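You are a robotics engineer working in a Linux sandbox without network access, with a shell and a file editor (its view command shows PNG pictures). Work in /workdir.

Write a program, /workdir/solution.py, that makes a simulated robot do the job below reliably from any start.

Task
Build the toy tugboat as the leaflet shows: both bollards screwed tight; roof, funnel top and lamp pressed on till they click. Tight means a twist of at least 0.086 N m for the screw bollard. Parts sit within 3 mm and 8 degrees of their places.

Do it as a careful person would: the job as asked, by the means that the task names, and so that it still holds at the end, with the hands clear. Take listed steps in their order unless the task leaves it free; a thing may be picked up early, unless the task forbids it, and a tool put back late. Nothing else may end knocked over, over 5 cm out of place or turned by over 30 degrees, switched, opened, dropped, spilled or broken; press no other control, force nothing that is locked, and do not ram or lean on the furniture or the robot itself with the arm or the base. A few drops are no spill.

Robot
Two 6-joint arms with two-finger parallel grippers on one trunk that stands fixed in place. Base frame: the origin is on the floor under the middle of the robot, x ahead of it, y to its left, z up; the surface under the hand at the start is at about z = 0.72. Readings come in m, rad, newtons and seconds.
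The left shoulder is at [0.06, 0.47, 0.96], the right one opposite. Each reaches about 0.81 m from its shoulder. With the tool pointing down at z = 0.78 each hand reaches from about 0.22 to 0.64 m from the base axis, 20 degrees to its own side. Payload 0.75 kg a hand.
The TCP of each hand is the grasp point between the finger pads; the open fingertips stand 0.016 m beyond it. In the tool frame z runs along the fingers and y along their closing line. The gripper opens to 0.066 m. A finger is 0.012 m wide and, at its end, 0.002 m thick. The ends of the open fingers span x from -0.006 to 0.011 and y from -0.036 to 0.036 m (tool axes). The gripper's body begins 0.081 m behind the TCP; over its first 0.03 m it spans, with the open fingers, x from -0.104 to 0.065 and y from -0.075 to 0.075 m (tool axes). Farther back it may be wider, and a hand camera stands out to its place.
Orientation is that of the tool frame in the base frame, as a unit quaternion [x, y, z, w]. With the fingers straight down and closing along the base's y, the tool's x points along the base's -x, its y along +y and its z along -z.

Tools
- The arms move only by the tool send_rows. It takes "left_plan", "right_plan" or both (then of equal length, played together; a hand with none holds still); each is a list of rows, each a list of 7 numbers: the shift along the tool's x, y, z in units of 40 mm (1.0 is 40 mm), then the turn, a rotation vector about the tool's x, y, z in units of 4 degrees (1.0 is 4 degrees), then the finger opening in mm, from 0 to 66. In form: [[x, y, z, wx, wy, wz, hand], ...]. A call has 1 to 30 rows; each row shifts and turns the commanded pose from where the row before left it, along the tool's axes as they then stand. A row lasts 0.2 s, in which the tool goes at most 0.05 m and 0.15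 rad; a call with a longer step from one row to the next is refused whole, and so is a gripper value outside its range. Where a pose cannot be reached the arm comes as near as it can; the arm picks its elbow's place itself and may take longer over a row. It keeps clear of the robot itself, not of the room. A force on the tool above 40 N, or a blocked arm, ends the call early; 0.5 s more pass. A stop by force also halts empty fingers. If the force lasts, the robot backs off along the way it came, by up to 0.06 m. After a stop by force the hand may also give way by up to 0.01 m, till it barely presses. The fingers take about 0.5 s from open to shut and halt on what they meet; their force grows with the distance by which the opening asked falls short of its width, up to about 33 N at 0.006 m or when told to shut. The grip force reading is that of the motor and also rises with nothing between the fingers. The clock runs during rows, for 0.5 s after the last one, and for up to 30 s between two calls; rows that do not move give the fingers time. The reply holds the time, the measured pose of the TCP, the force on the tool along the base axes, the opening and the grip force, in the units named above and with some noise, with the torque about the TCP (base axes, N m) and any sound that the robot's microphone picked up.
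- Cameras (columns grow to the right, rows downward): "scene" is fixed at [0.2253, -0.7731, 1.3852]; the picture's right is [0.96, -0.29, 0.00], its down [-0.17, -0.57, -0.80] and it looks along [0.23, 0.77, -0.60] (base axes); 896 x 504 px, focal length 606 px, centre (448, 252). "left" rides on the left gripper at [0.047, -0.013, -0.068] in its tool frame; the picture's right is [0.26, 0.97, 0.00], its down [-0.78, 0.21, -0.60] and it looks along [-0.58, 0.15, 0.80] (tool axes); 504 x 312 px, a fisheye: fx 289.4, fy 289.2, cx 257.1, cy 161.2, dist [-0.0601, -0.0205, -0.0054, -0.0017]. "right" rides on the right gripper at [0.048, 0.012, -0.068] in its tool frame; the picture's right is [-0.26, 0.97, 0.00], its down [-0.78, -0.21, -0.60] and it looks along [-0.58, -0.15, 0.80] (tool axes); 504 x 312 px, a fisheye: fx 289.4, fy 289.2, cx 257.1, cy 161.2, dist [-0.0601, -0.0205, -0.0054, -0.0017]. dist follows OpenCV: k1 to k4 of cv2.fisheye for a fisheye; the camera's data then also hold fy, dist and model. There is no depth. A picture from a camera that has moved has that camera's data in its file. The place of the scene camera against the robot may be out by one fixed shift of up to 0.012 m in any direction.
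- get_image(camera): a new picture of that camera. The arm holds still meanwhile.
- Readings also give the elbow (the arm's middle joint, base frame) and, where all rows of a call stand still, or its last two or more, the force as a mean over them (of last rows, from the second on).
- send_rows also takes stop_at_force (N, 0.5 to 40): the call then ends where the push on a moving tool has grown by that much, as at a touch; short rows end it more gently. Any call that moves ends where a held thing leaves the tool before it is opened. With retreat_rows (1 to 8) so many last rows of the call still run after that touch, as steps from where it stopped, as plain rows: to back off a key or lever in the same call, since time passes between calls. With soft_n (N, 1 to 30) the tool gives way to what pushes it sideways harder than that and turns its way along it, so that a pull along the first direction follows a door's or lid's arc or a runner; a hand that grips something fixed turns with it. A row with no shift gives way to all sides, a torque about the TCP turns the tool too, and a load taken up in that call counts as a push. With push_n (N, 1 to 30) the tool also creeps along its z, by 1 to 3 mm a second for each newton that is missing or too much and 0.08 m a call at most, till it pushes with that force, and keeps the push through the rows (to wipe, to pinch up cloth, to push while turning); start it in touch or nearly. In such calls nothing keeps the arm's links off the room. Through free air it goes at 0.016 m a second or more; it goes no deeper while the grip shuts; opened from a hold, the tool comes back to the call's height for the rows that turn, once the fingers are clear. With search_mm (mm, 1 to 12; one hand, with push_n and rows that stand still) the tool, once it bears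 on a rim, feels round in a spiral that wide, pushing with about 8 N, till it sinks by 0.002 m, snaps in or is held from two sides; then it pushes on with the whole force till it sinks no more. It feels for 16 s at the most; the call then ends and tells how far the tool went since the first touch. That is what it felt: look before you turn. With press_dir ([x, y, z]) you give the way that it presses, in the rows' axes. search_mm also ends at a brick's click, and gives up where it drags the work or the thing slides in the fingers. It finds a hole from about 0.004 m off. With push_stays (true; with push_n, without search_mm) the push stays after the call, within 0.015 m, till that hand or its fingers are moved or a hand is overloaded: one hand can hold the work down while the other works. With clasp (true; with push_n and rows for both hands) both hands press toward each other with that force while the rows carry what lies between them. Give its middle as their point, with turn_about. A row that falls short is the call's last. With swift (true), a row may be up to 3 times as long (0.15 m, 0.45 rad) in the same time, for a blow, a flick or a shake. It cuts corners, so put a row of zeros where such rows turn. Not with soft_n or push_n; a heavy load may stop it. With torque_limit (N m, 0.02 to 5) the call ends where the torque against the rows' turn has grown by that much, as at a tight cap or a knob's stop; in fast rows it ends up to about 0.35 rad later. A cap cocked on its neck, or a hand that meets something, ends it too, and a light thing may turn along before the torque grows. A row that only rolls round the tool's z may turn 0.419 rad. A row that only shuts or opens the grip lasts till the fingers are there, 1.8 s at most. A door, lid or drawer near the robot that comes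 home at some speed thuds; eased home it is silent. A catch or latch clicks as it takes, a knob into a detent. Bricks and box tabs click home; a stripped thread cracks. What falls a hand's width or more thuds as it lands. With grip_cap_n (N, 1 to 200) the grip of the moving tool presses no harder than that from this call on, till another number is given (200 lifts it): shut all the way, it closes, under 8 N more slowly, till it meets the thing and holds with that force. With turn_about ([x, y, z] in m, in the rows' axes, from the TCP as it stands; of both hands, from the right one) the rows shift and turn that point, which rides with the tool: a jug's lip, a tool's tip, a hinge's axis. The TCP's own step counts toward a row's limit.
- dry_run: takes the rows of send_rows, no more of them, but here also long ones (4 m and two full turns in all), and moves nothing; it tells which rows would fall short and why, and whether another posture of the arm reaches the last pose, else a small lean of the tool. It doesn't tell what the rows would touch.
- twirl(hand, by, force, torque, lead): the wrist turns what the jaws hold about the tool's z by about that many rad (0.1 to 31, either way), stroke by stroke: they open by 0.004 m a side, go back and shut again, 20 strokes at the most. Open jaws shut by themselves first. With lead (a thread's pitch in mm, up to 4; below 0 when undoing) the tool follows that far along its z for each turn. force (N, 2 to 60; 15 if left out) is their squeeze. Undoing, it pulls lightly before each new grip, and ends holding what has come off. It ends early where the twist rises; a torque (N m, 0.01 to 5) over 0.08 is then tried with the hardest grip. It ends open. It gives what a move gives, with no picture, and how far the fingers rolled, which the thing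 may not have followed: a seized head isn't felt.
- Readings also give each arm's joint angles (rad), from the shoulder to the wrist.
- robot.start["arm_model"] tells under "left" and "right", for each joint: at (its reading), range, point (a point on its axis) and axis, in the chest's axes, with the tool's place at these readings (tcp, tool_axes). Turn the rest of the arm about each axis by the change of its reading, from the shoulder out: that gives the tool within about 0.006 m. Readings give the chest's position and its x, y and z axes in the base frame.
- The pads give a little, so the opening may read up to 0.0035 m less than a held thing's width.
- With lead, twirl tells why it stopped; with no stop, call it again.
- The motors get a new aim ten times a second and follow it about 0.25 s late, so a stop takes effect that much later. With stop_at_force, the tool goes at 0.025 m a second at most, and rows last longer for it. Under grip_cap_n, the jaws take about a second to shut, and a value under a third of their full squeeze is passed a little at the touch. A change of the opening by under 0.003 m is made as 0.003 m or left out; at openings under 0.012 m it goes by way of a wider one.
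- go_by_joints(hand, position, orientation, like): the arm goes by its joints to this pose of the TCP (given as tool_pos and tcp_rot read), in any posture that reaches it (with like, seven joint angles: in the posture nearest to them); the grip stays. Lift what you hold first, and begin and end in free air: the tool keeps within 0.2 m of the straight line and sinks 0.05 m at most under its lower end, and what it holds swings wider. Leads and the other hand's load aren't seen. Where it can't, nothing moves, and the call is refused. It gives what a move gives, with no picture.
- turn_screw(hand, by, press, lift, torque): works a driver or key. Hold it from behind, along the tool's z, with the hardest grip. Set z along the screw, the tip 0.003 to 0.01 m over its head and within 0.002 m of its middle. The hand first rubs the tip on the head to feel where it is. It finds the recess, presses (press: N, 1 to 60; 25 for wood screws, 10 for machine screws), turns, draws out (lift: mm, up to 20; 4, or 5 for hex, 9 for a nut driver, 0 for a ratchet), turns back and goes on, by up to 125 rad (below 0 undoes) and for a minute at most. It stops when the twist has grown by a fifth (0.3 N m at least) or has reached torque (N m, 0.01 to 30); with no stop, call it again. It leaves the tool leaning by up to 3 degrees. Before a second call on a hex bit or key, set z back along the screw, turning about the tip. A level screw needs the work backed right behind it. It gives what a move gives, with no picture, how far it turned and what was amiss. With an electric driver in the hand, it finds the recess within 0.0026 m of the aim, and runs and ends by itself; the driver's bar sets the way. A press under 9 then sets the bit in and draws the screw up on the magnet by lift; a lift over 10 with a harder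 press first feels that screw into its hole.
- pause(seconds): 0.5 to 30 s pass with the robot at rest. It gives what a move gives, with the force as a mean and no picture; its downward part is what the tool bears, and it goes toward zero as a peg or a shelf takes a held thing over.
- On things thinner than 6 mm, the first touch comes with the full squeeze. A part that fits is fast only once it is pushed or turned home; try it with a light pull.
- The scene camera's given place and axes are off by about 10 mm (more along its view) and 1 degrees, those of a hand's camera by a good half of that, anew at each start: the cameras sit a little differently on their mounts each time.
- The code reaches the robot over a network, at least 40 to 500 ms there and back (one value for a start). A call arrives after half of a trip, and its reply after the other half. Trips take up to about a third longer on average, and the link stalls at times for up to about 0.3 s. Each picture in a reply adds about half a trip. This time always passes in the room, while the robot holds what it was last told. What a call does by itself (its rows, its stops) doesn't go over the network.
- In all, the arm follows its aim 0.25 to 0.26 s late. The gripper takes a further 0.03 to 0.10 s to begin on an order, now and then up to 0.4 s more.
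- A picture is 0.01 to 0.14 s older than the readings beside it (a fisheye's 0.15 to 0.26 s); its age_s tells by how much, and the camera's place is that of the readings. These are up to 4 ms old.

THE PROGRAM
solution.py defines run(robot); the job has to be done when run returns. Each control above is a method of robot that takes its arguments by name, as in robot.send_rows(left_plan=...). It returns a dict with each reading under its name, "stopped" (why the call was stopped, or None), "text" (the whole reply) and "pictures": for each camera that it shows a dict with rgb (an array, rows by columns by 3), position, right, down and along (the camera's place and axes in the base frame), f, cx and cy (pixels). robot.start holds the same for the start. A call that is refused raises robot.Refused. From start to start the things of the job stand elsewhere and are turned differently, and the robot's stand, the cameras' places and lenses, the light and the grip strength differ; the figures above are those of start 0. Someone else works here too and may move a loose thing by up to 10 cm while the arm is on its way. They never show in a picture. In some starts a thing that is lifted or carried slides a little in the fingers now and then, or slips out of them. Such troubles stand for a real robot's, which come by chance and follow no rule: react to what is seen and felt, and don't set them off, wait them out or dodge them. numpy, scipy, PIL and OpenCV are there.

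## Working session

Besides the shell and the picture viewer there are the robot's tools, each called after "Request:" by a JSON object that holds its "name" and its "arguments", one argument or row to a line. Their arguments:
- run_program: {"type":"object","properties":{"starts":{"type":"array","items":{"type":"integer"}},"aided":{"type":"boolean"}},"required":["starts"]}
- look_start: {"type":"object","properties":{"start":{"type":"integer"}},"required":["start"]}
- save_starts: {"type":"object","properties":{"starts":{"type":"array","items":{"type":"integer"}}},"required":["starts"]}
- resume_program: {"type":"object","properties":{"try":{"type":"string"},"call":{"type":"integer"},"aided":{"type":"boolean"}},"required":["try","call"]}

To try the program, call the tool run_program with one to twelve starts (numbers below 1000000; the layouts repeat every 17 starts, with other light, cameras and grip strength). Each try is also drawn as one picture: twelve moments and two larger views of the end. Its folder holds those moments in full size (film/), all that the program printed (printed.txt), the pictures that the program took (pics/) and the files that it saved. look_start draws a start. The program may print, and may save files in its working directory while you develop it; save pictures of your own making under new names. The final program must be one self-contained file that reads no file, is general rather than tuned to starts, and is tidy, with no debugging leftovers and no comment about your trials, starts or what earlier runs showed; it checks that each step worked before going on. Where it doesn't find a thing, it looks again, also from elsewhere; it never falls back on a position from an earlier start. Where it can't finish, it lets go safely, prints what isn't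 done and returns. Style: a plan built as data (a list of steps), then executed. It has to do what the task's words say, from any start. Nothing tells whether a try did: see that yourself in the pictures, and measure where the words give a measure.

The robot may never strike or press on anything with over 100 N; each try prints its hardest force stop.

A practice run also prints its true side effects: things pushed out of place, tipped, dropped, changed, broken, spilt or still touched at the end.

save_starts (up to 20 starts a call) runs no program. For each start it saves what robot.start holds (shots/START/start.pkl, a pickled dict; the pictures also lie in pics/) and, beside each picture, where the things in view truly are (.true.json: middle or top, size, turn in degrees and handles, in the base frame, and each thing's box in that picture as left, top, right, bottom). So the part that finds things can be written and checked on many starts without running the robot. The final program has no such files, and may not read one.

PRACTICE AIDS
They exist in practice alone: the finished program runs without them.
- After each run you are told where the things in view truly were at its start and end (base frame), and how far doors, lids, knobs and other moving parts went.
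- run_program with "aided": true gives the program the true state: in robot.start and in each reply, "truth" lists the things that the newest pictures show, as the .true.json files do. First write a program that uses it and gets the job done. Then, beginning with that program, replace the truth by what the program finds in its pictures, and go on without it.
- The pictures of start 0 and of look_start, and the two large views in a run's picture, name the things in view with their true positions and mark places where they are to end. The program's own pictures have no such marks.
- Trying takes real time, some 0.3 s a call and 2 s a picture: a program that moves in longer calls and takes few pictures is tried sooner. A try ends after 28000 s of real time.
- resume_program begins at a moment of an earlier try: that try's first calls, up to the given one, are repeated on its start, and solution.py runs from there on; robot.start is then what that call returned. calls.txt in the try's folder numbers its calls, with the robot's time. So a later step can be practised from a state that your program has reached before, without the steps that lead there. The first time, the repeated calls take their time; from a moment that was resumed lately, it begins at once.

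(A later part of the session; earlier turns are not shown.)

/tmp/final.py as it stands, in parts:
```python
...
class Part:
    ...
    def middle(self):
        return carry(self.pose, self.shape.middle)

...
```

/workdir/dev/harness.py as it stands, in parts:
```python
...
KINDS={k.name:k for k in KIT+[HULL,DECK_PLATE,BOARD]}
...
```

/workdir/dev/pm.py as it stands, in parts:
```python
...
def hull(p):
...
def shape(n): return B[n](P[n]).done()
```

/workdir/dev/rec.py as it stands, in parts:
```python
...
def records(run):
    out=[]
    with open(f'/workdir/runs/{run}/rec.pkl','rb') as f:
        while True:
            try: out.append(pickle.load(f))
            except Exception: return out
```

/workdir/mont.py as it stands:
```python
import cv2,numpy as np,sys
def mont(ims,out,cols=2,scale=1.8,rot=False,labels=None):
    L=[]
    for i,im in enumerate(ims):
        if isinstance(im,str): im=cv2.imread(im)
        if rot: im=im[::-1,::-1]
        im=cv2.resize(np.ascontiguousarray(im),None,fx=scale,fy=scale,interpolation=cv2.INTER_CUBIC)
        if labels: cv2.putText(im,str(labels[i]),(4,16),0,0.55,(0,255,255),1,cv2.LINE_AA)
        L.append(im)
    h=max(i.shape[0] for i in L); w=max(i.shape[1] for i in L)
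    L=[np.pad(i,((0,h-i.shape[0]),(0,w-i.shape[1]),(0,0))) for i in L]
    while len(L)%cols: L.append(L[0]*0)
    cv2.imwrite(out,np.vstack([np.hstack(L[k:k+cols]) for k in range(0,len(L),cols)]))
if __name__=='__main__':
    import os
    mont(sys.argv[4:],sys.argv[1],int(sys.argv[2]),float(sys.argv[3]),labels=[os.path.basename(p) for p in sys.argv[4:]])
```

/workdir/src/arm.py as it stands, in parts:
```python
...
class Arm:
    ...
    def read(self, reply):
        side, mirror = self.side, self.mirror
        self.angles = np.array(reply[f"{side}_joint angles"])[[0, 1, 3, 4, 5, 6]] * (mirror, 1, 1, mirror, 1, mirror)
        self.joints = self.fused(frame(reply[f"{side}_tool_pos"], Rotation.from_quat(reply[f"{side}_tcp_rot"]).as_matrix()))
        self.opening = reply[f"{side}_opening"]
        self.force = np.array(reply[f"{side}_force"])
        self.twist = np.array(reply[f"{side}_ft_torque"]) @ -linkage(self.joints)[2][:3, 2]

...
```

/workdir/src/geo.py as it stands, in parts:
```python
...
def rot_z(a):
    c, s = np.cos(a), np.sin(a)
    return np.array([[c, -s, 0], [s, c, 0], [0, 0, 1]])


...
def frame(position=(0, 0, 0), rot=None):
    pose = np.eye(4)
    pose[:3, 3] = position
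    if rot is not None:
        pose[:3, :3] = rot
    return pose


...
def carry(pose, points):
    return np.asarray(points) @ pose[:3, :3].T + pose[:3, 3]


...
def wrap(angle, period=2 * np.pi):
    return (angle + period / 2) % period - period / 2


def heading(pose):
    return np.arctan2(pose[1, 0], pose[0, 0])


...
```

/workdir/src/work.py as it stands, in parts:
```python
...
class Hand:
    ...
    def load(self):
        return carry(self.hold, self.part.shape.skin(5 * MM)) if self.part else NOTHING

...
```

```bash
cd /workdir && for s in 0 13 14 15; do echo == $s; awk '/STEP lamp/{f=1} /time lamp/{f=0} f' runs/029_start$s/log.txt | grep -v "in hand\|found\|saved" | cut -c1-150 | head -70; done | cut -c1-135 | head -230
```

```text
== 0
 984 STEP lamp
 984 lamp right tilt 20.00 toll 4.11 
 987   look 1.00 trim [-1.0 -0.1 -1.0 -0.0 -0.2 -0.0] part 1.25/114 [-0.0 -2.6 -0.4 0.3 -0.0 -0.0] None/boat/[-0.4 -0.2 0.1] o0987
 989     steer 10.00 0.00 [-0.6 -0.6 3.9] 0.93 owed 0.00 F [1.0 1.0 1.6]
 990     steer 2.94 0.00 [0.2 -0.6 1.2] 0.65 owed 0.25 F [0.3 -0.1 0.7]
 991   gripped 13.40 14.40 0.70 0.95
 992   look 1.00 trim [-1.0 -0.1 -1.0 -0.0 -0.1 0.0] host None/boat/[-0.4 -0.2 0.1] o0992
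 996   look 0.70 trim [-0.3 -0.3 0.2 -0.1 0.1 0.1] host [-0.1 0.3 0.0 -0.4 -0.2 -0.0]/boat/[-0.6 -0.6 0.6] o0996
 998   look 0.63 trim [-0.1 -0.4 0.2 -0.1 0.1 0.1] host [0.1 0.1 -0.0 -0.2 0.0 -0.0]/boat/[-0.8 -0.6 0.6] o0998
 999     steer 4.42 0.00 [-1.5 -0.1 11.9] 1.48 owed 0.00 F [-3.2 -1.6 2.2]
1000     steer 0.00 0.00 [-0.4 0.2 11.5] 0.42 owed 0.00 F [-0.9 -1.3 1.8]
1001     steer 5.00 0.00 [1.3 0.8 11.7] 1.54 owed 5.00 F [-1.9 -0.9 3.8]
1002     steer 1.00 3.00 [0.7 0.9 11.7] 1.15 owed 6.00 F [0.2 -1.0 5.0]
1003     steer 1.00 4.00 [-0.5 0.9 11.7] 0.97 owed 7.00 F [-1.1 -0.1 4.1]
1004   look 0.68 trim [-0.3 -0.6 0.2 -0.1 0.1 0.1] host [-0.2 -0.0 0.0 -0.2 -0.1 0.0]/boat/[-0.9 -0.5 0.5] o1004
1005     steer 1.00 5.00 [-1.5 -0.3 4.9] 1.51 owed 0.00 F [-2.3 -0.9 3.3]
1006     steer 3.86 0.00 [0.8 0.6 5.0] 0.99 owed 3.86 F [1.0 0.2 3.1]
1007   press 8 4.67 1.19 [0.0 -0.4 9.5] {}
1008   press 13 4.68 1.61 [1.1 -0.7 12.2] {}
1009   press 18 4.14 2.21 [-2.0 -2.2 16.0] {}
1010   press 24 3.94 2.21 [-4.2 -2.1 19.8] {}
1011   press 30 3.10 2.29 [-2.7 -1.5 22.6] {'heard': 'snap'}
1011   put True 3.10 2.29
1013   opened 30.50 30.40 [0.1 -0.4 -0.9]
1015   sits? [116.5 122.3 123.4] 0.95 3.31 0.58 None/boat/[-1.1 -0.4 0.6] o1015
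1018   sits? [111.5 113.8 114.8] 0.64 2.07 0.13 None/boat/[-1.1 0.3 0.7] o1018
== 13
 906 STEP lamp
 906 lamp right tilt -30.00 toll 18.19 relay
 911   look 1.00 trim [0.6 -0.7 -0.3 0.2 0.1 0.0] part 1.35/104 [-0.0 3.0 -1.1 -1.9 -0.0 -0.0] None/boat/[0.3 1.3 -1.5] o0911
 913     steer 10.00 0.00 [0.2 1.0 5.2] 1.08 owed 0.00 F [0.3 -0.3 0.5]
 914     steer 4.22 0.00 [-0.4 0.1 1.2] 0.39 owed 0.18 F [-0.3 -1.7 0.5]
 915   gripped 19.20 20.30 0.39 1.18
 916   look 1.00 trim [0.7 -0.7 -0.2 0.2 0.1 0.0] host None/boat/[0.3 1.3 -1.5] o0916
 920   look 1.00 trim [0.2 -0.5 -0.4 0.1 -0.0 0.1] host None/boat/[0.3 1.3 -1.5] o0920
 922   look 1.00 trim [0.2 -0.6 -0.4 0.2 -0.0 0.1] host None/boat/[0.3 1.3 -1.5] o0922
 923     steer 5.00 0.00 [0.1 -0.2 3.0] 0.25 owed 0.00 F [0.1 0.0 1.2]
 924     steer 5.00 0.00 [0.6 -0.0 -0.7] 0.58 owed 1.28 F [0.1 -0.4 5.6]
 925     steer 1.50 0.00 [1.2 0.1 -0.8] 1.17 owed 2.67 F [-0.4 0.1 6.2]
 927   opened 36.20 36.20 [0.9 1.6 -0.2]
 929   look 1.00 trim [0.4 -0.3 -0.6 0.2 -0.0 -0.0] part 1.36/112 [-0.5 0.9 0.2 0.7 0.4 0.0] None/boat/[0.7 1.7 -1.4] o0929
 929 lamp right tilt -35.00 toll 2.39 
 932   look 1.00 trim [0.2 -0.1 -0.1 0.0 0.0 0.0] part 1.35/108 [0.6 -1.0 0.1 -0.9 -0.5 -0.0] None/boat/[0.7 1.7 -1.4] o0932
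 934     steer 10.00 0.00 [-1.1 0.1 4.5] 1.07 owed 0.00 F [-1.4 -1.5 0.8]
 935     steer 3.46 0.00 [0.3 0.8 1.1] 0.91 owed 0.05 F [-1.4 -1.6 0.9]
 936   gripped 13.60 14.40 0.61 1.34
 937   look 0.00 trim [0.2 -0.1 -0.1 0.0 0.0 0.0] host None/boat/[0.7 1.7 -1.4] o0937
 941   look 0.66 trim [0.7 -0.5 0.5 0.2 -0.3 -0.0] host [0.0 0.1 0.0 -0.1 -0.0 0.0]/boat/[0.4 1.3 -0.9] o0941
 943   look 0.67 trim [0.5 -0.7 0.4 0.2 -0.4 0.0] host [-0.1 -0.1 0.2 -0.1 -0.1 -0.0]/boat/[0.5 1.4 -0.8] o0943
 944     steer 5.94 0.00 [-1.1 0.0 10.2] 1.07 owed 0.00 F [-1.0 -0.8 0.4]
 945     steer 0.00 0.00 [-1.0 -0.6 8.6] 1.16 owed 0.00 F [-0.7 0.1 1.0]
 946     steer 5.00 0.00 [-0.8 0.0 3.4] 0.81 owed 0.00 F [-1.8 -1.3 1.5]
 947     steer 2.45 0.00 [0.8 0.9 3.5] 1.19 owed 2.45 F [0.5 0.2 0.7]
 948     steer 1.50 0.00 [-1.1 0.4 3.3] 1.17 owed 3.79 F [-1.1 -0.9 2.6]
 949   press 8 1.54 1.56 [1.2 0.2 8.3] {'heard': 'snap'}
 949   put True 1.54 1.56
 951   opened 30.60 30.60 [0.4 -0.2 -0.2]
 953   sits? [114.1 115.3 116.9] 1.21 1.26 1.05 None/boat/[0.4 0.8 -1.0] o0953
== 14
1113 STEP lamp
1113 lamp right tilt 30.00 toll 5.05 
1116   look 0.84 trim [-0.0 -1.3 -0.5 0.2 -0.0 0.0] part 1.23/114 [0.0 -2.6 -0.2 0.9 -0.0 -0.0] None/boat/[-2.0 1.2 1.1] o1116
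1118     steer 10.00 0.00 [0.5 1.6 6.1] 1.69 owed 0.00 F [-1.4 -0.4 0.4]
1119     steer 5.11 0.00 [0.2 -0.9 1.4] 0.94 owed 0.38 F [-0.9 0.1 -0.9]
1120   gripped 13.50 14.40 1.18 1.77
1121   look 0.69 trim [0.1 -1.7 -0.6 0.2 -0.0 0.0] host None/boat/[-2.0 1.2 1.1] o1121
1125   look 0.68 trim [-0.6 0.3 -0.2 -0.0 0.2 0.0] host [-0.1 0.1 0.0 0.1 0.1 0.0]/boat/[-2.2 1.1 1.4] o1125
1127   look 0.55 trim [-0.8 0.3 -0.4 -0.0 0.2 0.0] host [-0.0 0.0 -0.0 0.1 0.1 0.0]/boat/[-2.3 1.3 1.4] o1127
1128     steer 0.00 0.00 [-0.1 -1.4 15.4] 1.42 owed 0.00 F [0.3 0.3 1.0]
1129     steer 0.00 0.00 [-0.2 0.1 17.1] 0.22 owed 0.00 F [-0.6 -0.5 0.9]
1130     steer 5.09 0.00 [-0.3 -0.9 10.0] 0.94 owed 0.00 F [-1.3 -0.1 0.8]
1131     steer 5.00 0.00 [0.1 0.1 6.0] 0.16 owed 0.96 F [-1.0 -0.7 0.6]
1132     steer 4.04 0.00 [0.4 -0.1 3.0] 0.37 owed 1.07 F [-0.7 -0.1 2.6]
1133     steer 1.50 0.00 [-0.2 0.2 3.0] 0.27 owed 2.56 F [-1.1 0.1 2.6]
1134     steer 1.50 0.00 [0.8 -0.1 3.1] 0.83 owed 4.06 F [-0.7 0.8 1.8]
1135   press 8 2.19 0.54 [0.7 0.6 10.0] {}
1136   press 13 1.38 0.81 [-0.4 0.3 12.2] {'heard': 'snap'}
1136   put True 1.38 0.81
1138   opened 30.40 30.50 [-0.6 -0.4 -0.8]
1140   sits? [103.6 107.7 103.8] 1.56 4.24 0.31 None/boat/[-1.6 1.3 1.4] o1140
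1144   sits? [109.0 109.0 110.0] 0.46 1.86 1.15 None/boat/[-0.6 1.6 0.9] o1144
== 15
 840 STEP lamp
 840 lamp right tilt -40.00 toll 2.82 
 843   look 0.93 trim [0.5 0.2 0.4 0.0 0.1 -0.0] part 1.34/107 [-0.0 -2.8 -1.6 1.8 -0.0 -0.0] None/boat/[-1.7 0.3 -0.4] o0843
 845     steer 10.00 0.00 [2.0 0.2 5.9] 2.07 owed 0.43 F [-2.3 0.6 1.3]
 846     steer 4.51 0.00 [0.9 -0.6 0.6] 1.08 owed 0.00 F [-2.2 0.2 1.1]
 847   gripped 13.60 14.40 1.21 0.59
 848   look 0.79 trim [0.6 0.1 0.3 -0.0 0.1 0.0] host None/boat/[-1.7 0.3 -0.4] o0848
 852   look 0.69 trim [1.0 0.1 -0.2 -0.1 -0.3 -0.1] host [-0.0 0.0 0.1 0.0 -0.1 -0.0]/boat/[-2.2 0.1 -0.4] o0852
 854   look 0.66 trim [0.8 0.1 -0.2 -0.0 -0.3 -0.2] host [0.1 0.0 -0.0 -0.1 0.1 -0.0]/boat/[-1.7 0.1 -0.5] o0854
 855     steer 3.85 0.00 [-1.8 0.2 10.3] 1.78 owed 0.00 F [-0.1 -0.7 1.1]
 856     steer 0.00 0.00 [1.7 1.5 10.7] 2.24 owed 0.00 F [1.9 0.3 3.1]
 857     steer 5.00 0.00 [-1.2 1.4 10.3] 1.82 owed 4.62 F [-2.1 -1.5 5.8]
 858     steer 1.00 3.00 [0.5 1.4 10.4] 1.44 owed 5.62 F [0.5 -0.1 5.9]
 859     steer 1.00 4.00 [-0.8 1.4 10.1] 1.67 owed 6.31 F [-1.1 -1.6 7.1]
 860   look 0.74 trim [1.0 0.2 -0.1 -0.0 -0.3 -0.2] host [0.0 0.0 0.0 -0.1 0.0 0.0]/boat/[-1.6 0.2 -0.5] o0860
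 861     steer 1.00 5.00 [0.0 1.8 10.0] 1.78 owed 7.31 F [-1.2 -2.0 7.5]
 862     steer 0.00 6.00 [0.0 0.9 10.0] 0.87 owed 7.24 F [0.4 0.2 9.2]
 863     steer 0.00 7.00 [-0.2 0.4 9.9] 0.42 owed 7.20 F [0.2 -0.3 7.5]
 864   look 0.81 trim [1.1 0.3 -0.3 -0.1 -0.4 -0.2] host [0.0 0.0 -0.0 -0.1 0.0 0.0]/boat/[-1.8 0.5 -0.3] o0864
 865     steer 0.00 7.00 [-0.4 -0.1 10.2] 0.37 owed 7.20 F [-0.7 0.5 4.2]
 866     steer 0.00 7.00 [-0.6 -0.6 10.2] 0.84 owed 7.20 F [-0.6 -0.8 6.4]
 867     steer 0.00 7.00 [-0.2 0.2 10.1] 0.28 owed 7.13 F [-1.9 -1.7 6.8]
 868   look 0.80 trim [1.3 0.3 -0.4 -0.1 -0.4 -0.2] host [0.0 -0.2 0.0 0.0 0.0 -0.0]/boat/[-1.8 0.4 -0.4] o0868
 869     steer 0.00 7.00 [1.0 0.9 10.0] 1.32 owed 7.13 F [-0.1 -0.6 9.8]
 870     steer 0.00 7.00 [2.2 -0.7 9.9] 2.32 owed 7.05 F [-0.5 -0.4 8.7]
 871   press 8 9.85 1.75 [-0.5 0.0 9.7] {}
 872   press 13 9.61 1.58 [0.9 -0.2 12.1] {}
 873   press 18 9.51 1.43 [-0.3 0.3 15.5] {}
 874   press 24 9.28 1.28 [1.7 -0.1 19.9] {}
 875   press 30 9.23 1.49 [0.1 -0.7 23.1] {}
 876   press 37 9.04 1.44 [1.2 0.2 27.4] {}
 877   press 45 -51.27 24.73 [-0.1 0.6 0.7] {}
 877   put False -51.27 24.73
 880   look 0.70 trim [1.4 0.3 -0.3 -0.1 -0.4 -0.2] host [-0.0 -0.2 0.1 -0.0 -0.0 0.0]/boat/[-1.4 -0.1 -0.6] o0880
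 881     steer 0.00 0.00 [0.2 0.5 16.0] 0.56 owed 0.00 F [-0.7 0.0 -0.8]
 882     steer 4.00 0.00 [1.3 0.2 14.6] 1.33 owed 2.55 F [3.1 0.9 -0.5]
 883     steer 1.50 0.00 [0.8 0.8 13.6] 1.13 owed 3.14 F [2.4 2.3 -0.6]
 884     steer 1.50 0.00 [-0.6 0.4 13.1] 0.72 owed 4.07 F [0.8 1.1 -1.2]
 885     steer 1.50 0.00 [0.7 -0.2 12.4] 0.72 owed 4.89 F [0.4 0.4 -1.8]
 886     steer 1.00 3.00 [-0.1 1.2 13.2] 1.18 owed 5.89 F [2.9 0.9 -0.6]
 887     steer 1.00 4.00 [-1.0 -0.7 11.6] 1.27 owed 0.00 F [-0.3 0.0 -0.1]
 888     steer 5.00 0.00 [0.1 -0.2 8.1] 0.20 owed 1.50 F [1.7 1.0 0.3]
 889     steer 3.50 0.00 [0.9 0.3 6.2] 0.91 owed 3.10 F [1.0 1.0 0.3]
 890   press 8 1.24 2.16 [0.3 1.0 5.2] {}
 891   press 13 0.62 2.05 [-1.0 -0.3 13.2] {}
 892   press 18 0.65 2.53 [-0.3 -0.1 15.8] {}
 893   press 24 -0.02 3.47 [-1.3 -1.3 19.9] {}
 894   press 30 -0.39 4.36 [-0.9 -0.6 23.2] {}
 895   press 37 -51.56 23.23 [0.0 -0.7 -0.2] {}
 895   put False -51.56 23.23
 898   look 0.69 trim [1.4 0.3 -0.2 -0.1 -0.4 -0.2] host [-0.1 -0.1 0.1 0.0 -0.1 0.0]/boat/[-1.1 0.3 -0.5] o0898
 899     steer 0.00 0.00 [1.2 -0.0 22.1] 1.19 owed 0.00 F [1.9 0.8 -1.4]
 900     steer 10.00 0.00 [1.9 -3.4 10.9] 3.88 owed 0.00 F [1.5 1.3 -1.4]
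 901     steer 0.00 0.00 [-0.5 -1.0 12.1] 1.10 owed 0.00 F [1.0 0.6 -1.1]
 902     steer 5.00 0.00 [1.5 -1.9 5.8] 2.40 owed 0.00 F [3.3 1.9 -0.7]
 903     steer 4.84 0.00 [-0.4 -0.0 2.4] 0.39 owed 1.42 F [2.6 1.6 -1.1]
 904     steer 1.50 0.00 [0.9 -0.7 2.1] 1.18 owed 2.65 F [3.5 1.9 -0.7]
 905     steer 1.50 0.00 [0.3 -0.7 0.5] 0.75 owed 0.00 F [2.7 1.0 -0.7]
 906   press 8 -12.37 4.39 [0.1 -0.2 1.3] {}
 906   put False -12.37 4.39
 907 !! setback lamp the lamp did not go in
 912   look 0.66 trim [-0.2 0.4 0.1 -0.2 -0.0 0.1] host None/boat/[-1.0 0.2 -0.5] o0912
 914   look 0.42 trim [-0.3 -0.2 -0.2 -0.2 -0.0 -0.0] host None/boat/[-1.0 0.6 -0.8] o0914
 915     steer 5.00 0.00 [1.4 0.9 2.9] 1.64 owed 0.03 F [-0.9 0.3 0.3]
 916     steer 4.97 0.00 [-0.4 -0.0 -1.5] 0.41 owed 0.57 F [-0.2 -0.3 -0.1]
 917     steer 1.50 0.00 [0.5 0.3 -2.7] 0.62 owed 0.86 F [-1.5 0.2 1.0]
 919   opened 30.40 30.60 [0.4 -0.0 -0.0]
 921   look 0.70 trim [-1.4 0.1 0.5 -0.1 -0.0 -0.1] part 0.45/107 [-0.9 1.0 -0.0 0.0 -0.0 -0.2] None/boat/[-0.3 0.6 -0.9] o0921
 921 !! setback lamp the lamp is not where it was
 922 STEP lamp
```

```bash
cd /workdir && for s in 0 6 7 12 13 14 15 16; do echo == $s; awk '/STEP pennant/{f=1} /time pennant/{f=0} f' runs/029_start$s/log.txt | grep -v "found\|saved\|steer\|  look\|opened" | cut -c1-120 | head -24; grep "   pennant" runs/029_start$s/log.txt; done
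```

```text
== 0
 940 STEP pennant
 940 pennant right tilt -30.00 toll 2.07 
 947   gripped 13.20 14.00 1.92 0.95
 948     in hand 3 0.72 [1.1 -0.1 -0.0 -0.2 -0.0 0.5]
 953     in hand 1 0.55 [-0.1 -0.1 -0.1 0.3 -0.0 0.2]
 953     in hand 7 0.56 [-0.2 0.1 -1.3 0.5 -1.0 0.1]
 955     in hand 1 0.54 [0.0 -0.0 -0.1 0.2 -0.0 -0.0]
 955     in hand 7 0.55 [0.1 -0.1 -0.1 0.3 0.6 0.1]
 965     in hand 1 0.52 [-0.0 -0.1 -0.1 0.1 0.0 0.1]
 965     in hand 7 0.54 [0.0 -0.2 0.5 0.1 1.4 0.3]
 977   put True 1.57 0.96
 981   sits? [104.6 105.1 108.5] 1.30 3.05 1.66 None/boat/[-1.0 -1.0 0.3] o0981
 984   sits? [110.4 110.6 112.9] 0.45 1.55 0.84 None/boat/[-0.4 -0.2 0.1] o0984
1064    pennant 1.28 309 [1.4 1.6 1.8]
== 6
1454 STEP pennant
1454 pennant left tilt 25.00 toll 1.81 
1461   gripped 13.20 14.00 0.63 0.78
1462     in hand 3 0.42 [-2.0 0.4 -0.1 0.1 0.1 1.0]
1466     in hand 1 0.63 [0.1 -0.1 0.2 0.3 0.2 0.2]
1468     in hand 1 0.62 [0.1 -0.0 -0.0 0.3 0.1 0.1]
1478     in hand 1 0.63 [0.1 -0.0 -0.1 0.1 0.2 0.0]
1487   put True 1.98 1.84
1491   sits? [107.5 110.5 111.2] 1.14 1.23 1.21 None/boat/[1.8 0.6 -1.7] o1491
1565    pennant 1.26 399 [0.8 1.4 0.3]
== 7
 853 STEP pennant
 853 pennant right tilt -35.00 toll 3.12 
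 861   gripped 13.20 14.00 0.19 1.01
 862     in hand 3 0.66 [0.1 -0.3 -0.0 -0.3 0.0 0.2]
 867     in hand 1 0.42 [0.1 -0.0 0.2 0.3 -0.4 0.1]
 867     in hand 7 0.44 [0.1 0.1 -0.6 0.5 -1.5 -0.4]
 869     in hand 1 0.34 [0.0 -0.0 0.1 0.1 -0.2 -0.1]
 869     in hand 7 0.38 [-0.0 0.1 -0.5 0.3 -0.8 -0.8]
 881   put True 1.56 1.45
 885   sits? [54.5 62.0 57.6] 1.18 5.10 1.90 None/boat/[-2.2 0.9 0.4] o0885
 888   sits? [61.3 62.5 64.1] 1.48 4.24 2.36 None/boat/[-1.4 1.5 0.1] o0888
 888 !! setback pennant the pennant does not sit in its place
 889 STEP pennant
 892   sits? [76.4 71.5 76.5] 1.61 1.41 1.30 None/boat/[-1.3 1.6 0.1] o0892
 895   sits? [81.5 75.4 80.7] 1.57 1.74 1.64 None/boat/[-1.1 1.9 -0.3] o0895
 973    pennant 0.99 368 [2.7 3.2 4.7]
== 12
== 13
 845 STEP pennant
 845 pennant right tilt -25.00 toll 9.50 relay
 853   gripped 13.40 14.00 0.58 1.03
 854     in hand 3 0.64 [0.7 -0.1 -0.0 -0.2 0.0 -0.2]
 858     in hand 1 0.59 [0.1 0.0 0.1 -0.0 -0.0 -0.1]
 860     in hand 1 0.63 [-0.0 -0.0 0.1 -0.1 -0.0 0.1]
 868 pennant left tilt 25.00 toll 1.53 
 878   gripped 13.40 14.00 0.85 0.90
 879     in hand 3 0.67 [-0.8 0.4 0.1 0.1 0.1 -0.0]
 883     in hand 1 0.57 [0.1 -0.0 0.1 0.5 0.3 -0.2]
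 885     in hand 1 0.61 [0.1 -0.0 0.0 0.2 0.2 -0.0]
 894     in hand 1 0.61 [0.1 0.0 -0.0 0.2 0.1 -0.2]
 902   put True 0.95 0.83
 906   sits? [108.5 86.2 107.9] 0.29 0.56 0.66 None/boat/[0.3 1.3 -1.5] o0906
1000    pennant 1.19 387 [1.1 1.7 1.4]
== 14
1031 STEP pennant
1031 pennant right tilt -35.00 toll 2.27 
1038   gripped 13.50 14.00 1.00 1.36
1039     in hand 3 0.68 [1.1 -0.3 -0.0 -0.1 0.1 -0.9]
1044     in hand 1 0.30 [0.2 0.1 -0.1 -0.1 -0.0 -0.1]
1044     in hand 7 0.41 [0.5 0.3 -1.0 0.1 -1.5 -0.0]
1046     in hand 1 0.37 [0.0 0.0 0.0 0.0 -0.0 -0.1]
1046     in hand 7 0.39 [0.1 -0.1 0.8 -0.1 -0.2 -0.0]
1061   put True 2.14 1.45
1065   sits? [105.9 109.3 58.6] 0.87 4.53 9.17 None/boat/[-2.4 0.9 1.4] o1065
1068   sits? [106.9 103.5 76.7] 1.91 1.65 9.30 None/boat/[-1.2 1.7 1.0] o1068
1068 !! setback pennant the pennant does not sit in its place
1069 STEP pennant
1072   sits? [112.9 88.7 115.0] 1.40 1.27 9.70 None/boat/[-0.6 2.1 0.6] o1072
1075   sits? [117.7 102.7 122.4] 1.76 1.49 8.95 None/boat/[-1.6 2.2 1.3] o1075
1075 pennant right tilt -39.69 toll 3.35 
1083   gripped 13.50 14.00 0.93 1.31
1084     in hand 3 0.54 [0.1 0.0 -0.0 -0.1 0.0 -0.5]
1088     in hand 1 0.54 [0.1 0.0 -0.1 -0.6 -0.1 0.0]
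1090     in hand 1 0.57 [0.1 0.0 -0.0 -0.3 -0.2 -0.1]
1106   put True 1.66 0.74
1110   sits? [101.3 101.2 105.0] 0.45 2.46 1.06 None/boat/[-3.0 0.6 1.3] o1110
1113   sits? [100.2 99.0 99.6] 0.47 1.52 1.03 None/boat/[-2.0 1.2 1.1] o1113
1190    pennant 1.28 238 [0.6 1.4 0.6]
== 15
 801 STEP pennant
 801 pennant right tilt 10.00 toll 1.46 
 809   gripped 13.30 14.00 1.31 0.34
 810     in hand 3 0.48 [-1.2 0.1 -0.0 0.0 0.1 -0.1]
 814     in hand 1 0.53 [0.1 0.0 0.1 0.1 0.0 -0.9]
 816     in hand 1 0.55 [0.0 -0.1 0.1 0.0 -0.2 -0.4]
 825     in hand 1 0.59 [-0.0 -0.0 0.1 -0.0 -0.2 -0.4]
 836   put True 1.84 0.94
 840   sits? [121.5 120.0 121.1] 0.33 1.54 0.66 None/boat/[-1.7 0.3 -0.4] o0840
1019    pennant 1.25 298 [1.1 2.1 5.1]
== 16
 872 STEP pennant
 872 pennant right tilt -35.00 toll 2.42 
 880   gripped 13.20 14.00 0.85 0.87
 881     in hand 3 0.58 [1.0 -0.0 0.0 0.0 -0.0 0.2]
 885     in hand 1 0.56 [0.0 0.1 0.1 -0.5 -0.2 -0.2]
 887     in hand 1 0.58 [-0.0 0.0 0.1 -0.2 -0.3 -0.1]
 897     in hand 1 0.56 [-0.0 0.0 0.0 -0.1 -0.4 -0.1]
 901     in hand 1 0.56 [0.0 -0.0 0.0 0.0 -0.2 -0.0]
 912     in hand 1 0.43 [-0.4 0.0 0.1 -0.1 0.0 0.0]
 912     in hand 7 0.55 [0.4 -0.2 2.6 -0.1 1.6 0.1]
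 913   put True 0.99 1.15
 917   sits? [111.3 112.7 100.7] 1.15 4.66 1.61 None/boat/[-1.4 1.6 0.8] o0917
 920   sits? [113.4 115.6 114.2] 0.79 1.37 0.96 None/boat/[-1.3 1.8 0.9] o0920
1389 STEP pennant
1389 pennant push right 40.00 [-3.8 37.8 8.9] [30.6 -25.7 0.0] toll 2.48 at [-9.9 8.3 8.4]
1392 !! setback pennant the pennant is not where it was
1393 STEP pennant
1402   seek [517.3 -51.6 743.0] [lamp,pennant] o1402 o1402 o1402
1402   doubtful pennant 0.69 [518.6 -50.4 786.2] 0.00
1411   seek [518.6 -50.4 786.2] [lamp,pennant] o1411 o1411 o1411
1411   doubtful pennant 0.68 [518.4 -50.5 786.2] 0.00
1411   doubtful lamp 0.62 [480.2 -88.2 735.3] 90.00
1411   doubtful pennant 0.53 [512.8 -33.1 786.2] 0.00
1422   seek [383.7 123.4 738.0] [lamp,pennant] o1422 o1422 o1422
1203    pennant 0.15 242 [0.5 0.3 0.5]
```

```bash
cd /workdir/dev && cat rec.py && cat > t41.py <<'EOF'
from harness import *
from rec import records
import glob
for run in sys.argv[1:]:
    R=records(run); last={}
    R=R if isinstance(R,list) else list(R)
    print(run,len(R),type(R[-1]))
    break
EOF
python3 t41.py 029_start0; ls ../runs/029_start0 | grep -v "^o0\|^o1\|^state"; cat ../runs/029_start0/printed.txt | tail -60 | cut -c1-220
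```

```text
import pickle,numpy as np,os,time
class TimeUp(BaseException): pass
class Rec:
    """records calls; rgb is left to the run's pics folder"""
    def __init__(s,robot):
        s.robot=robot; s.start=robot.start; s.Refused=robot.Refused; s.n=0; s.limit=1e18; s.f=open('rec.pkl','wb'); s._put('start',{},robot.start)
    def _put(s,name,kw,r):
        r=dict(r)
        if 'pictures' in r: r['pictures']={c:{k:v for k,v in p.items() if k!='rgb'} for c,p in r['pictures'].items()}
        pickle.dump((s.n,name,kw,r),s.f); s.f.flush()
    def note(s,*a): pickle.dump((s.n,'note',a,{}),s.f); s.f.flush()
    def __getattr__(s,name):
        def f(**kw):
            if time.time()>s.limit or os.path.exists('/workdir/STOP'): raise TimeUp()
            s.n+=1; r=getattr(s.robot,name)(**kw); s._put(name,kw,r); return r
        return f
def records(run):
    out=[]
    with open(f'/workdir/runs/{run}/rec.pkl','rb') as f:
        while True:
            try: out.append(pickle.load(f))
            except Exception: return out
029_start0 1070 <class 'tuple'>
base
calls.txt
film
film.png
log.txt
pics
printed.txt
rec.pkl
solution.py
undone [] astray []
```

```bash
cd /workdir/dev && cat > t41.py <<'EOF'
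"""final truth of the fitted parts against the model's seats"""
from harness import *
from rec import records
import glob
def final(run):
    R=records(run); rs=[r for n,name,kw,r in R if r.get('truth')][-5:]
    T={}
    for r in rs:
        for t in r['truth']:
            key=t['name'],tuple(np.round(np.array(t['centre'])/0.02).astype(int)); T[key]=t
    return list(T.values())
for run in sys.argv[1:]:
    T=final(run); hull=[t for t in T if 'hull' in t['name']]
    st=pickle.load(open(sorted(glob.glob(f'/workdir/runs/{run}/state*.pkl'))[-1],'rb'))
    if hull: H0=frame((*hull[-1]['centre'][:2],BOARD_TOP),rot_z(np.radians(hull[-1]['yaw']))); H0=H0@frame((-HULL.shape.middle[0],0,0))
    else: H0=st['parts'][0][1]
    built={'hull':H0}; print(run,'hull truth',bool(hull))
    for s in STEPS:
        built[s.name]=built[s.host]@s.offset; m=carry(built[s.name],s.kind.shape.middle)
        t=min(T,key=lambda t:np.linalg.norm(np.array(t['centre'])-m))
        print('  %-22s %-18s'%(s.name,t['name']),(H0[:3,:3].T@(np.array(t['centre'])-m)*1000).round(1),'yaw %.1f tilt %.1f'%(np.degrees(wrap(np.radians(t['yaw'])-heading(built[s.name]),2*np.pi/min(s.kind.repeats,4))),t.get('tilt',0)))
if __name__=='__main__': pass
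EOF
python3 t41.py 029_start0 029_start13 029_start14
```

```text
029_start0 hull truth False
  aft ballast weight     ballast weight     [ 0.5 -3.4  0.1] yaw -0.8 tilt 0.0
  fore ballast weight    ballast weight     [ 0.6 -3.3  0.1] yaw -0.8 tilt 0.0
  deck                   toy tug deck       [ 0.6 -3.   0.3] yaw 0.2 tilt 0.0
  aft bollard            life ring          [33.8 31.  -4.4] yaw 0.2 tilt 0.0
  fore bollard           screw bollard      [ 0.9 -3.4  0.6] yaw 33.2 tilt 0.0
  port barrel            toy barrel         [-0.1 -3.   0.9] yaw -31.8 tilt 0.0
  starboard barrel       toy barrel         [ 0.1 -3.   0.8] yaw -39.8 tilt 0.0
  port life ring         life ring          [ 0.9 -4.2 -0.1] yaw 0.2 tilt 0.0
  starboard life ring    life ring          [-0.1 -2.8 -0.1] yaw -22.8 tilt 0.0
  cabin                  toy tug cabin      [ 0.5 -4.   0.2] yaw 0.2 tilt 0.0
  lower red funnel ring  red funnel ring    [ 0.6 -3.7  1.5] yaw -16.8 tilt 0.0
  white funnel ring      white funnel ring  [ 0.6 -3.7  1.9] yaw -16.8 tilt 0.0
  upper red funnel ring  red funnel ring    [ 0.6 -3.7  2.3] yaw 36.2 tilt 0.0
  funnel top             red funnel ring    [  0.6  -3.7 -13.6] yaw 36.2 tilt 0.0
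  wheelhouse             wheelhouse         [-0.5 -3.4  1.6] yaw 0.2 tilt 0.0
  roof                   wheelhouse         [ -0.5  -3.4 -21.9] yaw 0.2 tilt 0.0
  mast                   toy mast           [-0.4 -2.4  3.3] yaw -32.8 tilt 0.0
  pennant                pennant            [-0.1 -3.2  3.8] yaw -178.8 tilt 0.0
  lamp                   toy mast           [ -0.4  -2.4 -30.7] yaw -32.8 tilt 0.0
  paddle wheel           paddle wheel       [ 1.5 -0.8  0.4] yaw -0.8 tilt 5.0
029_start13 hull truth False
  aft ballast weight     ballast weight     [2.6 2.7 0.1] yaw -0.1 tilt 0.0
  fore ballast weight    ballast weight     [1.7 2.7 0.1] yaw -0.1 tilt 0.0
  deck                   toy tug deck       [2.7 2.4 0.3] yaw -0.1 tilt 0.0
  aft bollard            life ring          [ 35.  -31.8  -4.3] yaw 1.9 tilt 0.0
  fore bollard           screw bollard      [2.  2.  0.7] yaw -26.1 tilt 0.0
  port barrel            toy barrel         [3.2 1.5 0.9] yaw -31.1 tilt 0.0
  starboard barrel       toy barrel         [2.1 2.5 0.9] yaw 20.9 tilt 0.0
  port life ring         life ring          [ 3.   2.  -0.1] yaw -0.1 tilt 0.0
  starboard life ring    life ring          [ 2.1  3.4 -0.1] yaw 1.9 tilt 0.0
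  cabin                  toy tug cabin      [3.6 2.4 0.3] yaw -0.1 tilt 0.0
  lower red funnel ring  red funnel ring    [2.7 2.  1.6] yaw -22.1 tilt 0.0
  white funnel ring      white funnel ring  [3.7 3.  2. ] yaw 30.9 tilt 0.0
  upper red funnel ring  red funnel ring    [3.7 3.  2.4] yaw 3.9 tilt 0.0
  funnel top             red funnel ring    [  3.7   3.  -13.5] yaw 3.9 tilt 0.0
  wheelhouse             wheelhouse         [2.7 2.8 1.7] yaw -0.1 tilt 0.0
  roof                   wheelhouse         [  2.7   2.8 -21.9] yaw -0.1 tilt 0.0
  mast                   toy mast           [2.7 1.8 3.3] yaw 9.9 tilt 0.0
  pennant                pennant            [3.  1.6 3.9] yaw 178.9 tilt 0.0
  lamp                   pennant            [ -9.3   1.6 -28.7] yaw -1.1 tilt 0.0
  paddle wheel           paddle wheel       [2.6 2.8 0.4] yaw -0.1 tilt 1.0
029_start14 hull truth False
  aft ballast weight     ballast weight     [ 4.  -4.9  0.2] yaw -0.8 tilt 0.0
  fore ballast weight    ballast weight     [ 3.1 -5.9  0.2] yaw -0.8 tilt 0.0
  deck                   toy tug deck       [ 3.1 -5.3  0.4] yaw 0.2 tilt 0.0
  aft bollard            life ring          [35.9 29.1 -4.2] yaw -21.8 tilt 0.0
  fore bollard           screw bollard      [ 4.4 -6.5  0.8] yaw -28.8 tilt 0.0
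  port barrel            toy barrel         [ 2.9 -5.4  1.1] yaw 38.2 tilt 0.0
  starboard barrel       toy barrel         [ 2.2 -5.4  1. ] yaw 26.2 tilt 0.0
  port life ring         life ring          [ 3.  -6.1  0. ] yaw -21.8 tilt 0.0
  starboard life ring    life ring          [ 1.8 -4.7 -0. ] yaw -16.8 tilt 0.0
  cabin                  toy tug cabin      [ 2.  -4.2  0.4] yaw 0.2 tilt 0.0
  lower red funnel ring  red funnel ring    [ 3.  -5.5  1.7] yaw -10.8 tilt 0.0
  white funnel ring      white funnel ring  [ 3.  -5.5  2.1] yaw 2.2 tilt 0.0
  upper red funnel ring  red funnel ring    [ 3.1 -4.5  2.5] yaw -39.8 tilt 0.0
  funnel top             red funnel ring    [  3.1  -4.5 -13.4] yaw -39.8 tilt 0.0
  wheelhouse             wheelhouse         [ 2.1 -4.1  1.8] yaw 0.2 tilt 0.0
  roof                   wheelhouse         [  2.1  -4.1 -21.8] yaw 0.2 tilt 0.0
  mast                   toy mast           [ 2.  -4.1  3.4] yaw 34.2 tilt 0.0
  pennant                pennant            [ 2.4 -3.7  4. ] yaw -179.8 tilt 0.0
  lamp                   pennant            [-10.   -3.7 -28.6] yaw 0.2 tilt 0.0
  paddle wheel           paddle wheel       [ 3.9 -4.2  0.4] yaw 0.2 tilt 7.0
```

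```bash
cd /workdir/dev && cat > t42.py <<'EOF'
from harness import *
from rec import records
for run in sys.argv[1:]:
    R=records(run); first={}; last={}
    for n,name,kw,r in R:
        for t in r.get('truth') or []:
            first.setdefault(t['name'],t); last[t['name']]=t
    print(run)
    for k,t in first.items():
        K=[v for v in KINDS.values() if v.name==k.replace('toy tug ','').replace('toy ','').replace('screw ','')]
        print('  %-20s'%k,np.array(t['size'])*1000,'z0 %.1f'%(t['centre'][2]*1000-728),'tilt',t.get('tilt'),'| end z %.1f'%(last[k]['centre'][2]*1000-728),'| model',[(k.shape.high-k.shape.low)*1000 for k in K])
EOF
python3 t42.py 029_start0 029_start13; python3 - <<'EOF'
import json,glob
f=sorted(glob.glob('/workdir/shots/0/pics/*.true.json'))[0]; print(open(f).read()[:900])
EOF
```

```text
029_start0
  ballast weight       [28. 28. 20.] z0 10.0 tilt 0 | end z 28.0 | model [array([27.7, 27.7, 19.3])]
  toy tug deck         [270. 116.  19.] z0 9.0 tilt 0 | end z 53.0 | model [array([270.2, 115.4,  18.5])]
  toy tug cabin        [100.  56.  87.] z0 43.0 tilt 0 | end z 93.0 | model [array([99.7 , 55.76, 86.8 ])]
  wheelhouse           [42. 48. 36.] z0 18.0 tilt 0 | end z 104.0 | model [array([42.06, 47.86, 35.4 ])]
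  red funnel ring      [30. 30. 14.] z0 7.0 tilt 0 | end z 93.0 | model [array([29.77, 29.77, 13.6 ])]
  white funnel ring    [30. 30. 14.] z0 7.0 tilt 0 | end z 107.0 | model [array([29.77, 29.77, 13.6 ])]
  toy mast             [14. 14. 66.] z0 33.0 tilt 0 | end z 162.0 | model [array([14.08, 14.08, 66.7 ])]
  pennant              [39. 14. 18.] z0 9.0 tilt 0 | end z 164.0 | model [array([38.74, 14.08, 17.6 ])]
  life ring            [32. 32. 11.] z0 5.0 tilt 0 | end z 55.0 | model [array([32.18, 32.18, 11.5 ])]
  toy barrel           [20. 20. 28.] z0 14.0 tilt 0 | end z 64.0 | model [array([19.51, 19.51, 27.5 ])]
  paddle wheel         [46. 66. 46.] z0 23.0 tilt 0 | end z 36.0 | model [array([46.19, 65.6 , 46.19])]
  screw bollard        [26. 26. 20.] z0 10.0 tilt 0 | end z 60.0 | model [array([25.28, 25.28, 20.  ])]
029_start13
  ballast weight       [28. 28. 20.] z0 10.0 tilt 0 | end z 28.0 | model [array([27.7, 27.7, 19.3])]
  toy tug deck         [270. 116.  19.] z0 9.0 tilt 0 | end z 53.0 | model [array([270.2, 115.4,  18.5])]
  toy tug cabin        [100.  56.  87.] z0 43.0 tilt 0 | end z 93.0 | model [array([99.7 , 55.76, 86.8 ])]
  wheelhouse           [42. 48. 36.] z0 18.0 tilt 0 | end z 104.0 | model [array([42.06, 47.86, 35.4 ])]
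  red funnel ring      [30. 30. 14.] z0 7.0 tilt 0 | end z 121.0 | model [array([29.77, 29.77, 13.6 ])]
  white funnel ring    [30. 30. 14.] z0 7.0 tilt 0 | end z 107.0 | model [array([29.77, 29.77, 13.6 ])]
  toy mast             [14. 14. 66.] z0 33.0 tilt 0 | end z 162.0 | model [array([14.08, 14.08, 66.7 ])]
  pennant              [39. 14. 18.] z0 9.0 tilt 0 | end z 164.0 | model [array([38.74, 14.08, 17.6 ])]
  life ring            [32. 32. 11.] z0 5.0 tilt 0 | end z 55.0 | model [array([32.18, 32.18, 11.5 ])]
  toy barrel           [20. 20. 28.] z0 14.0 tilt 0 | end z 64.0 | model [array([19.51, 19.51, 27.5 ])]
  paddle wheel         [46. 66. 46.] z0 23.0 tilt 0 | end z 36.0 | model [array([46.19, 65.6 , 46.19])]
  screw bollard        [26. 26. 20.] z0 10.0 tilt 0 | end z 60.0 | model [array([25.28, 25.28, 20.  ])]
  wheelhouse roof      [46. 52. 23.] z0 11.0 tilt 0 | end z 129.0 | model []
{"time_s": 0.0, "things": [{"name": "ballast weight", "centre": [0.657, 0.278, 0.738], "size": [0.028, 0.028, 0.02], "yaw": -46.0, "tilt": 0, "foot_top_z": [0.728, 0.748], "box": [252, 209, 275, 232]}, {"name": "ballast weight", "centre": [0.437, 0.101, 0.738], "size": [0.028, 0.028, 0.02], "yaw": 76.0, "tilt": 0, "foot_top_z": [0.728, 0.748], "box": [142, 55, 175, 91]}, {"name": "toy tug deck", "centre": [0.405, -0.065, 0.737], "size": [0.27, 0.116, 0.019], "yaw": -89.0, "tilt": 0, "foot_top_z": [0.728, 0.747], "box": [-6, -32, 158, 113]}, {"name": "toy tug cabin", "centre": [0.643, -0.291, 0.771], "size": [0.1, 0.056, 0.087], "yaw": 94.0, "tilt": 0, "foot_top_z": [0.728, 0.815]}, {"name": "wheelhouse", "centre": [0.535, -0.27, 0.746], "size": [0.042, 0.048, 0.036], "yaw": -88.0, "tilt": 0, "foot_top_z": [0.728, 0.764], "box": [-19, 97, 6, 135]}, {"name": "red funnel ring", "centre":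 [0
```

```bash
cd /workdir/dev && cat > t42.py <<'EOF'
from harness import *
from rec import records
import collections,glob
C=collections.defaultdict(collections.Counter)
for run in sys.argv[1:]:
    R=records(run); st=pickle.load(open(sorted(glob.glob(f'/workdir/runs/{run}/state*.pkl'))[-1],'rb')); H0=st['parts'][0][1]
    for n,name,kw,r in R[-90:]:
        for t in r.get('truth') or []:
            if t['tilt']<2 and np.hypot(*(np.array(t['centre'])-H0[:3,3])[:2])<0.2: C[t['name']][(round(t['foot_top_z'][0]*1000-728),round(t['centre'][2]*1000-728),round(t['foot_top_z'][1]*1000-728))]+=1
for k,c in C.items(): print(k,c.most_common(5))
EOF
python3 t42.py 029_start0 029_start13 029_start14 029_start6 029_start7 029_start15; cd ..; for s in 0 13 14; do grep -A22 " inspect " runs/029_start$s/log.txt | grep "\[" | cut -c6-70 > /tmp/i$s.txt; done; paste /tmp/i0.txt /tmp/i13.txt /tmp/i14.txt | column -t -s$'\t'
```

```text
ballast weight [((18, 28, 38), 990)]
toy tug deck [((44, 53, 63), 540)]
toy tug cabin [((50, 93, 137), 540)]
wheelhouse [((86, 104, 122), 539), ((86, 104, 123), 1)]
red funnel ring [((114, 121, 128), 540), ((86, 93, 100), 540)]
white funnel ring [((100, 107, 114), 531)]
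toy mast [((129, 162, 195), 518), ((128, 162, 195), 4), ((128, 161, 195), 2), ((129, 162, 196), 1)]
pennant [((155, 164, 173), 506), ((154, 163, 173), 6), ((155, 164, 174), 3), ((154, 164, 173), 3), ((156, 165, 174), 1)]
life ring [((50, 55, 61), 1080)]
toy barrel [((50, 64, 78), 1080)]
screw bollard [((50, 60, 70), 549)]
paddle wheel [((13, 36, 59), 29), ((12, 36, 59), 9), ((65, 89, 112), 4), ((12, 36, 60), 4), ((48, 71, 94), 3)]bash: column: command not found
```

```bash
cd /workdir/dev && cat replay.py; cd ..; for s in 0 13 14; do grep -A20 " inspect " runs/029_start$s/log.txt | cut -c6-70 > /tmp/i$s.txt; done; paste /tmp/i0.txt /tmp/i13.txt /tmp/i14.txt
```

```text
"""rebuild a logged look offline"""
from harness import *
from rec import records
import glob,json
from mont import mont
class L: pass
if os.path.exists('/workdir/v/a.png'): os.remove('/workdir/v/a.png')
def run_of(r): return os.path.basename(sorted(glob.glob(f'/workdir/runs/{r}*'))[0])
_c={}
def look_of(run,n):
    run=run_of(run)
    if run not in _c:
        R=records(run); base=int(open(f'/workdir/runs/{run}/log.txt').readline().split()[0]) if not os.path.exists(f'/workdir/runs/{run}/base') else int(open(f'/workdir/runs/{run}/base').read())
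        fs=sorted(f for f in glob.glob(f'/workdir/runs/{run}/pics/*.png') if not os.path.basename(f).startswith('000'))
        G=[(k+base,kw,r) for k,name,kw,r in R if name=='get_image']
        fs=fs[len(fs)-len(G):]
        _c[run]=R,{k:(f,kw,r) for (k,kw,r),f in zip(G,fs)}
    R,G=_c[run]; f,kw,r=G[n]; st=pickle.load(open(f'/workdir/runs/{run}/o{n:04d}.pkl','rb'))
    d=dict(r['pictures'][kw['camera']]); d['rgb']=cv2.imread(f)[...,::-1]
    link=L(); link.reply=R[0][3]; a=Arm(link,st['side']); a.mount=st['mount']; a.opening=st['opening']
    shot=Shot(a,Picture(d)); shot.slack=shot.slack@inverse(shot.camera)@st['camera']
    shot.extra=st
    return shot,[Part(KINDS[k],p) for k,p in st['parts']]
def show(shot,parts,reach=2): return overlay(shot.picture,shot.camera,[(p.shape,p.pose) for p in parts]+shot.hand(),reach=reach,spacing=3.0)
def held_of(shot,parts):
    T=shot.camera@inverse(shot.arm.mount); return T,min(parts,key=lambda p:np.linalg.norm(p.middle-carry(T,PAD)))
inspect o1064 o1064 o1064 o1064	inspect o1000 o1000 o1000 o1000	inspect o1190 o1190 o1190 o1190
   aft ballast weight 0.00 0 [0.0 0.0 0.0]	   aft ballast weight 0.00 0 [0.0 0.0 0.0]	   aft ballast weight 0.00 0 [0.0 0.0 0.0]
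   fore ballast weight 0.00 0 [0.0 0.0 0.0]	   fore ballast weight 0.00 0 [0.0 0.0 0.0]	   fore ballast weight 0.00 0 [0.0 0.0 0.0]
   deck 1.18 1093 [0.9 -0.4 0.2]	   deck 1.21 1044 [0.3 -0.7 0.2]	   deck 1.13 1125 [0.5 -0.4 0.2]
   aft bollard 1.07 218 [0.9 0.2 1.0]	   aft bollard 1.15 217 [0.8 0.2 0.4]	   aft bollard 1.07 243 [0.9 -0.2 0.7]
   fore bollard 1.12 203 [2.6 0.7 0.5]	   fore bollard 1.20 104 [0.9 0.2 0.3]	   fore bollard 1.05 218 [1.5 0.2 0.6]
   port barrel 1.03 101 [2.4 -0.5 0.6]	   port barrel 1.09 195 [1.1 -0.9 0.9]	   port barrel 1.06 181 [1.4 -0.3 0.9]
   starboard barrel 1.14 344 [1.6 0.4 0.2]	   starboard barrel 1.15 187 [0.6 -0.2 0.1]	   starboard barrel 1.14 340 [1.3 -0.1 0.6]
   port life ring 0.87 203 [0.7 -0.4 0.1]	   port life ring 0.92 145 [0.7 -0.8 0.3]	   port life ring 0.84 192 [1.3 -0.6 0.5]
   starboard life ring 0.76 232 [1.4 -0.2 0.6]	   starboard life ring 0.85 215 [0.3 -0.2 0.9]	   starboard life ring 0.83 237 [0.6 -0.5 0.6]
   cabin 1.08 1412 [2.0 0.2 1.7]	   cabin 1.08 1248 [0.9 -0.2 1.0]	   cabin 1.09 1344 [0.4 -0.3 1.7]
   lower red funnel ring 1.19 192 [0.5 0.9 0.8]	   lower red funnel ring 1.24 162 [1.0 -0.1 1.1]	   lower red funnel ring 1.18 127 [0.5 0.6 1.1]
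   white funnel ring 1.05 177 [1.4 1.0 1.0]	   white funnel ring 1.13 167 [1.0 0.5 1.1]	   white funnel ring 1.09 175 [0.6 1.2 1.4]
   upper red funnel ring 1.16 148 [1.2 1.6 0.7]	   upper red funnel ring 1.35 173 [1.3 1.2 1.4]	   upper red funnel ring 1.36 130 [0.2 1.5 0.5]
   funnel top 1.11 546 [1.3 0.9 1.3]	   funnel top 1.22 549 [1.5 0.3 1.0]	   funnel top 1.17 578 [0.4 0.7 1.0]
   wheelhouse 1.00 660 [1.5 0.5 1.6]	   wheelhouse 1.10 540 [0.9 0.8 1.5]	   wheelhouse 1.08 610 [0.7 0.6 1.9]
   roof 1.15 711 [0.8 1.1 0.9]	   roof 1.20 796 [0.5 1.6 1.0]	   roof 1.11 613 [0.7 1.2 0.8]
   mast 1.00 54 [1.5 1.9 1.1]	   mast 1.11 94 [1.3 1.4 0.8]	   mast 1.15 36 [0.8 1.6 0.5]
   pennant 1.28 309 [1.4 1.6 1.8]	   pennant 1.19 387 [1.1 1.7 1.4]	   pennant 1.28 238 [0.6 1.4 0.6]
   lamp 1.11 194 [1.8 2.3 1.1]	   lamp 1.19 234 [1.1 2.1 0.7]	   lamp 1.06 131 [0.8 2.2 0.9]
   paddle wheel 1.06 660 [0.9 1.0 0.5]	   paddle wheel 1.22 613 [2.0 0.5 0.3]	   paddle wheel 1.09 730 [2.1 0.2 0.8]
```

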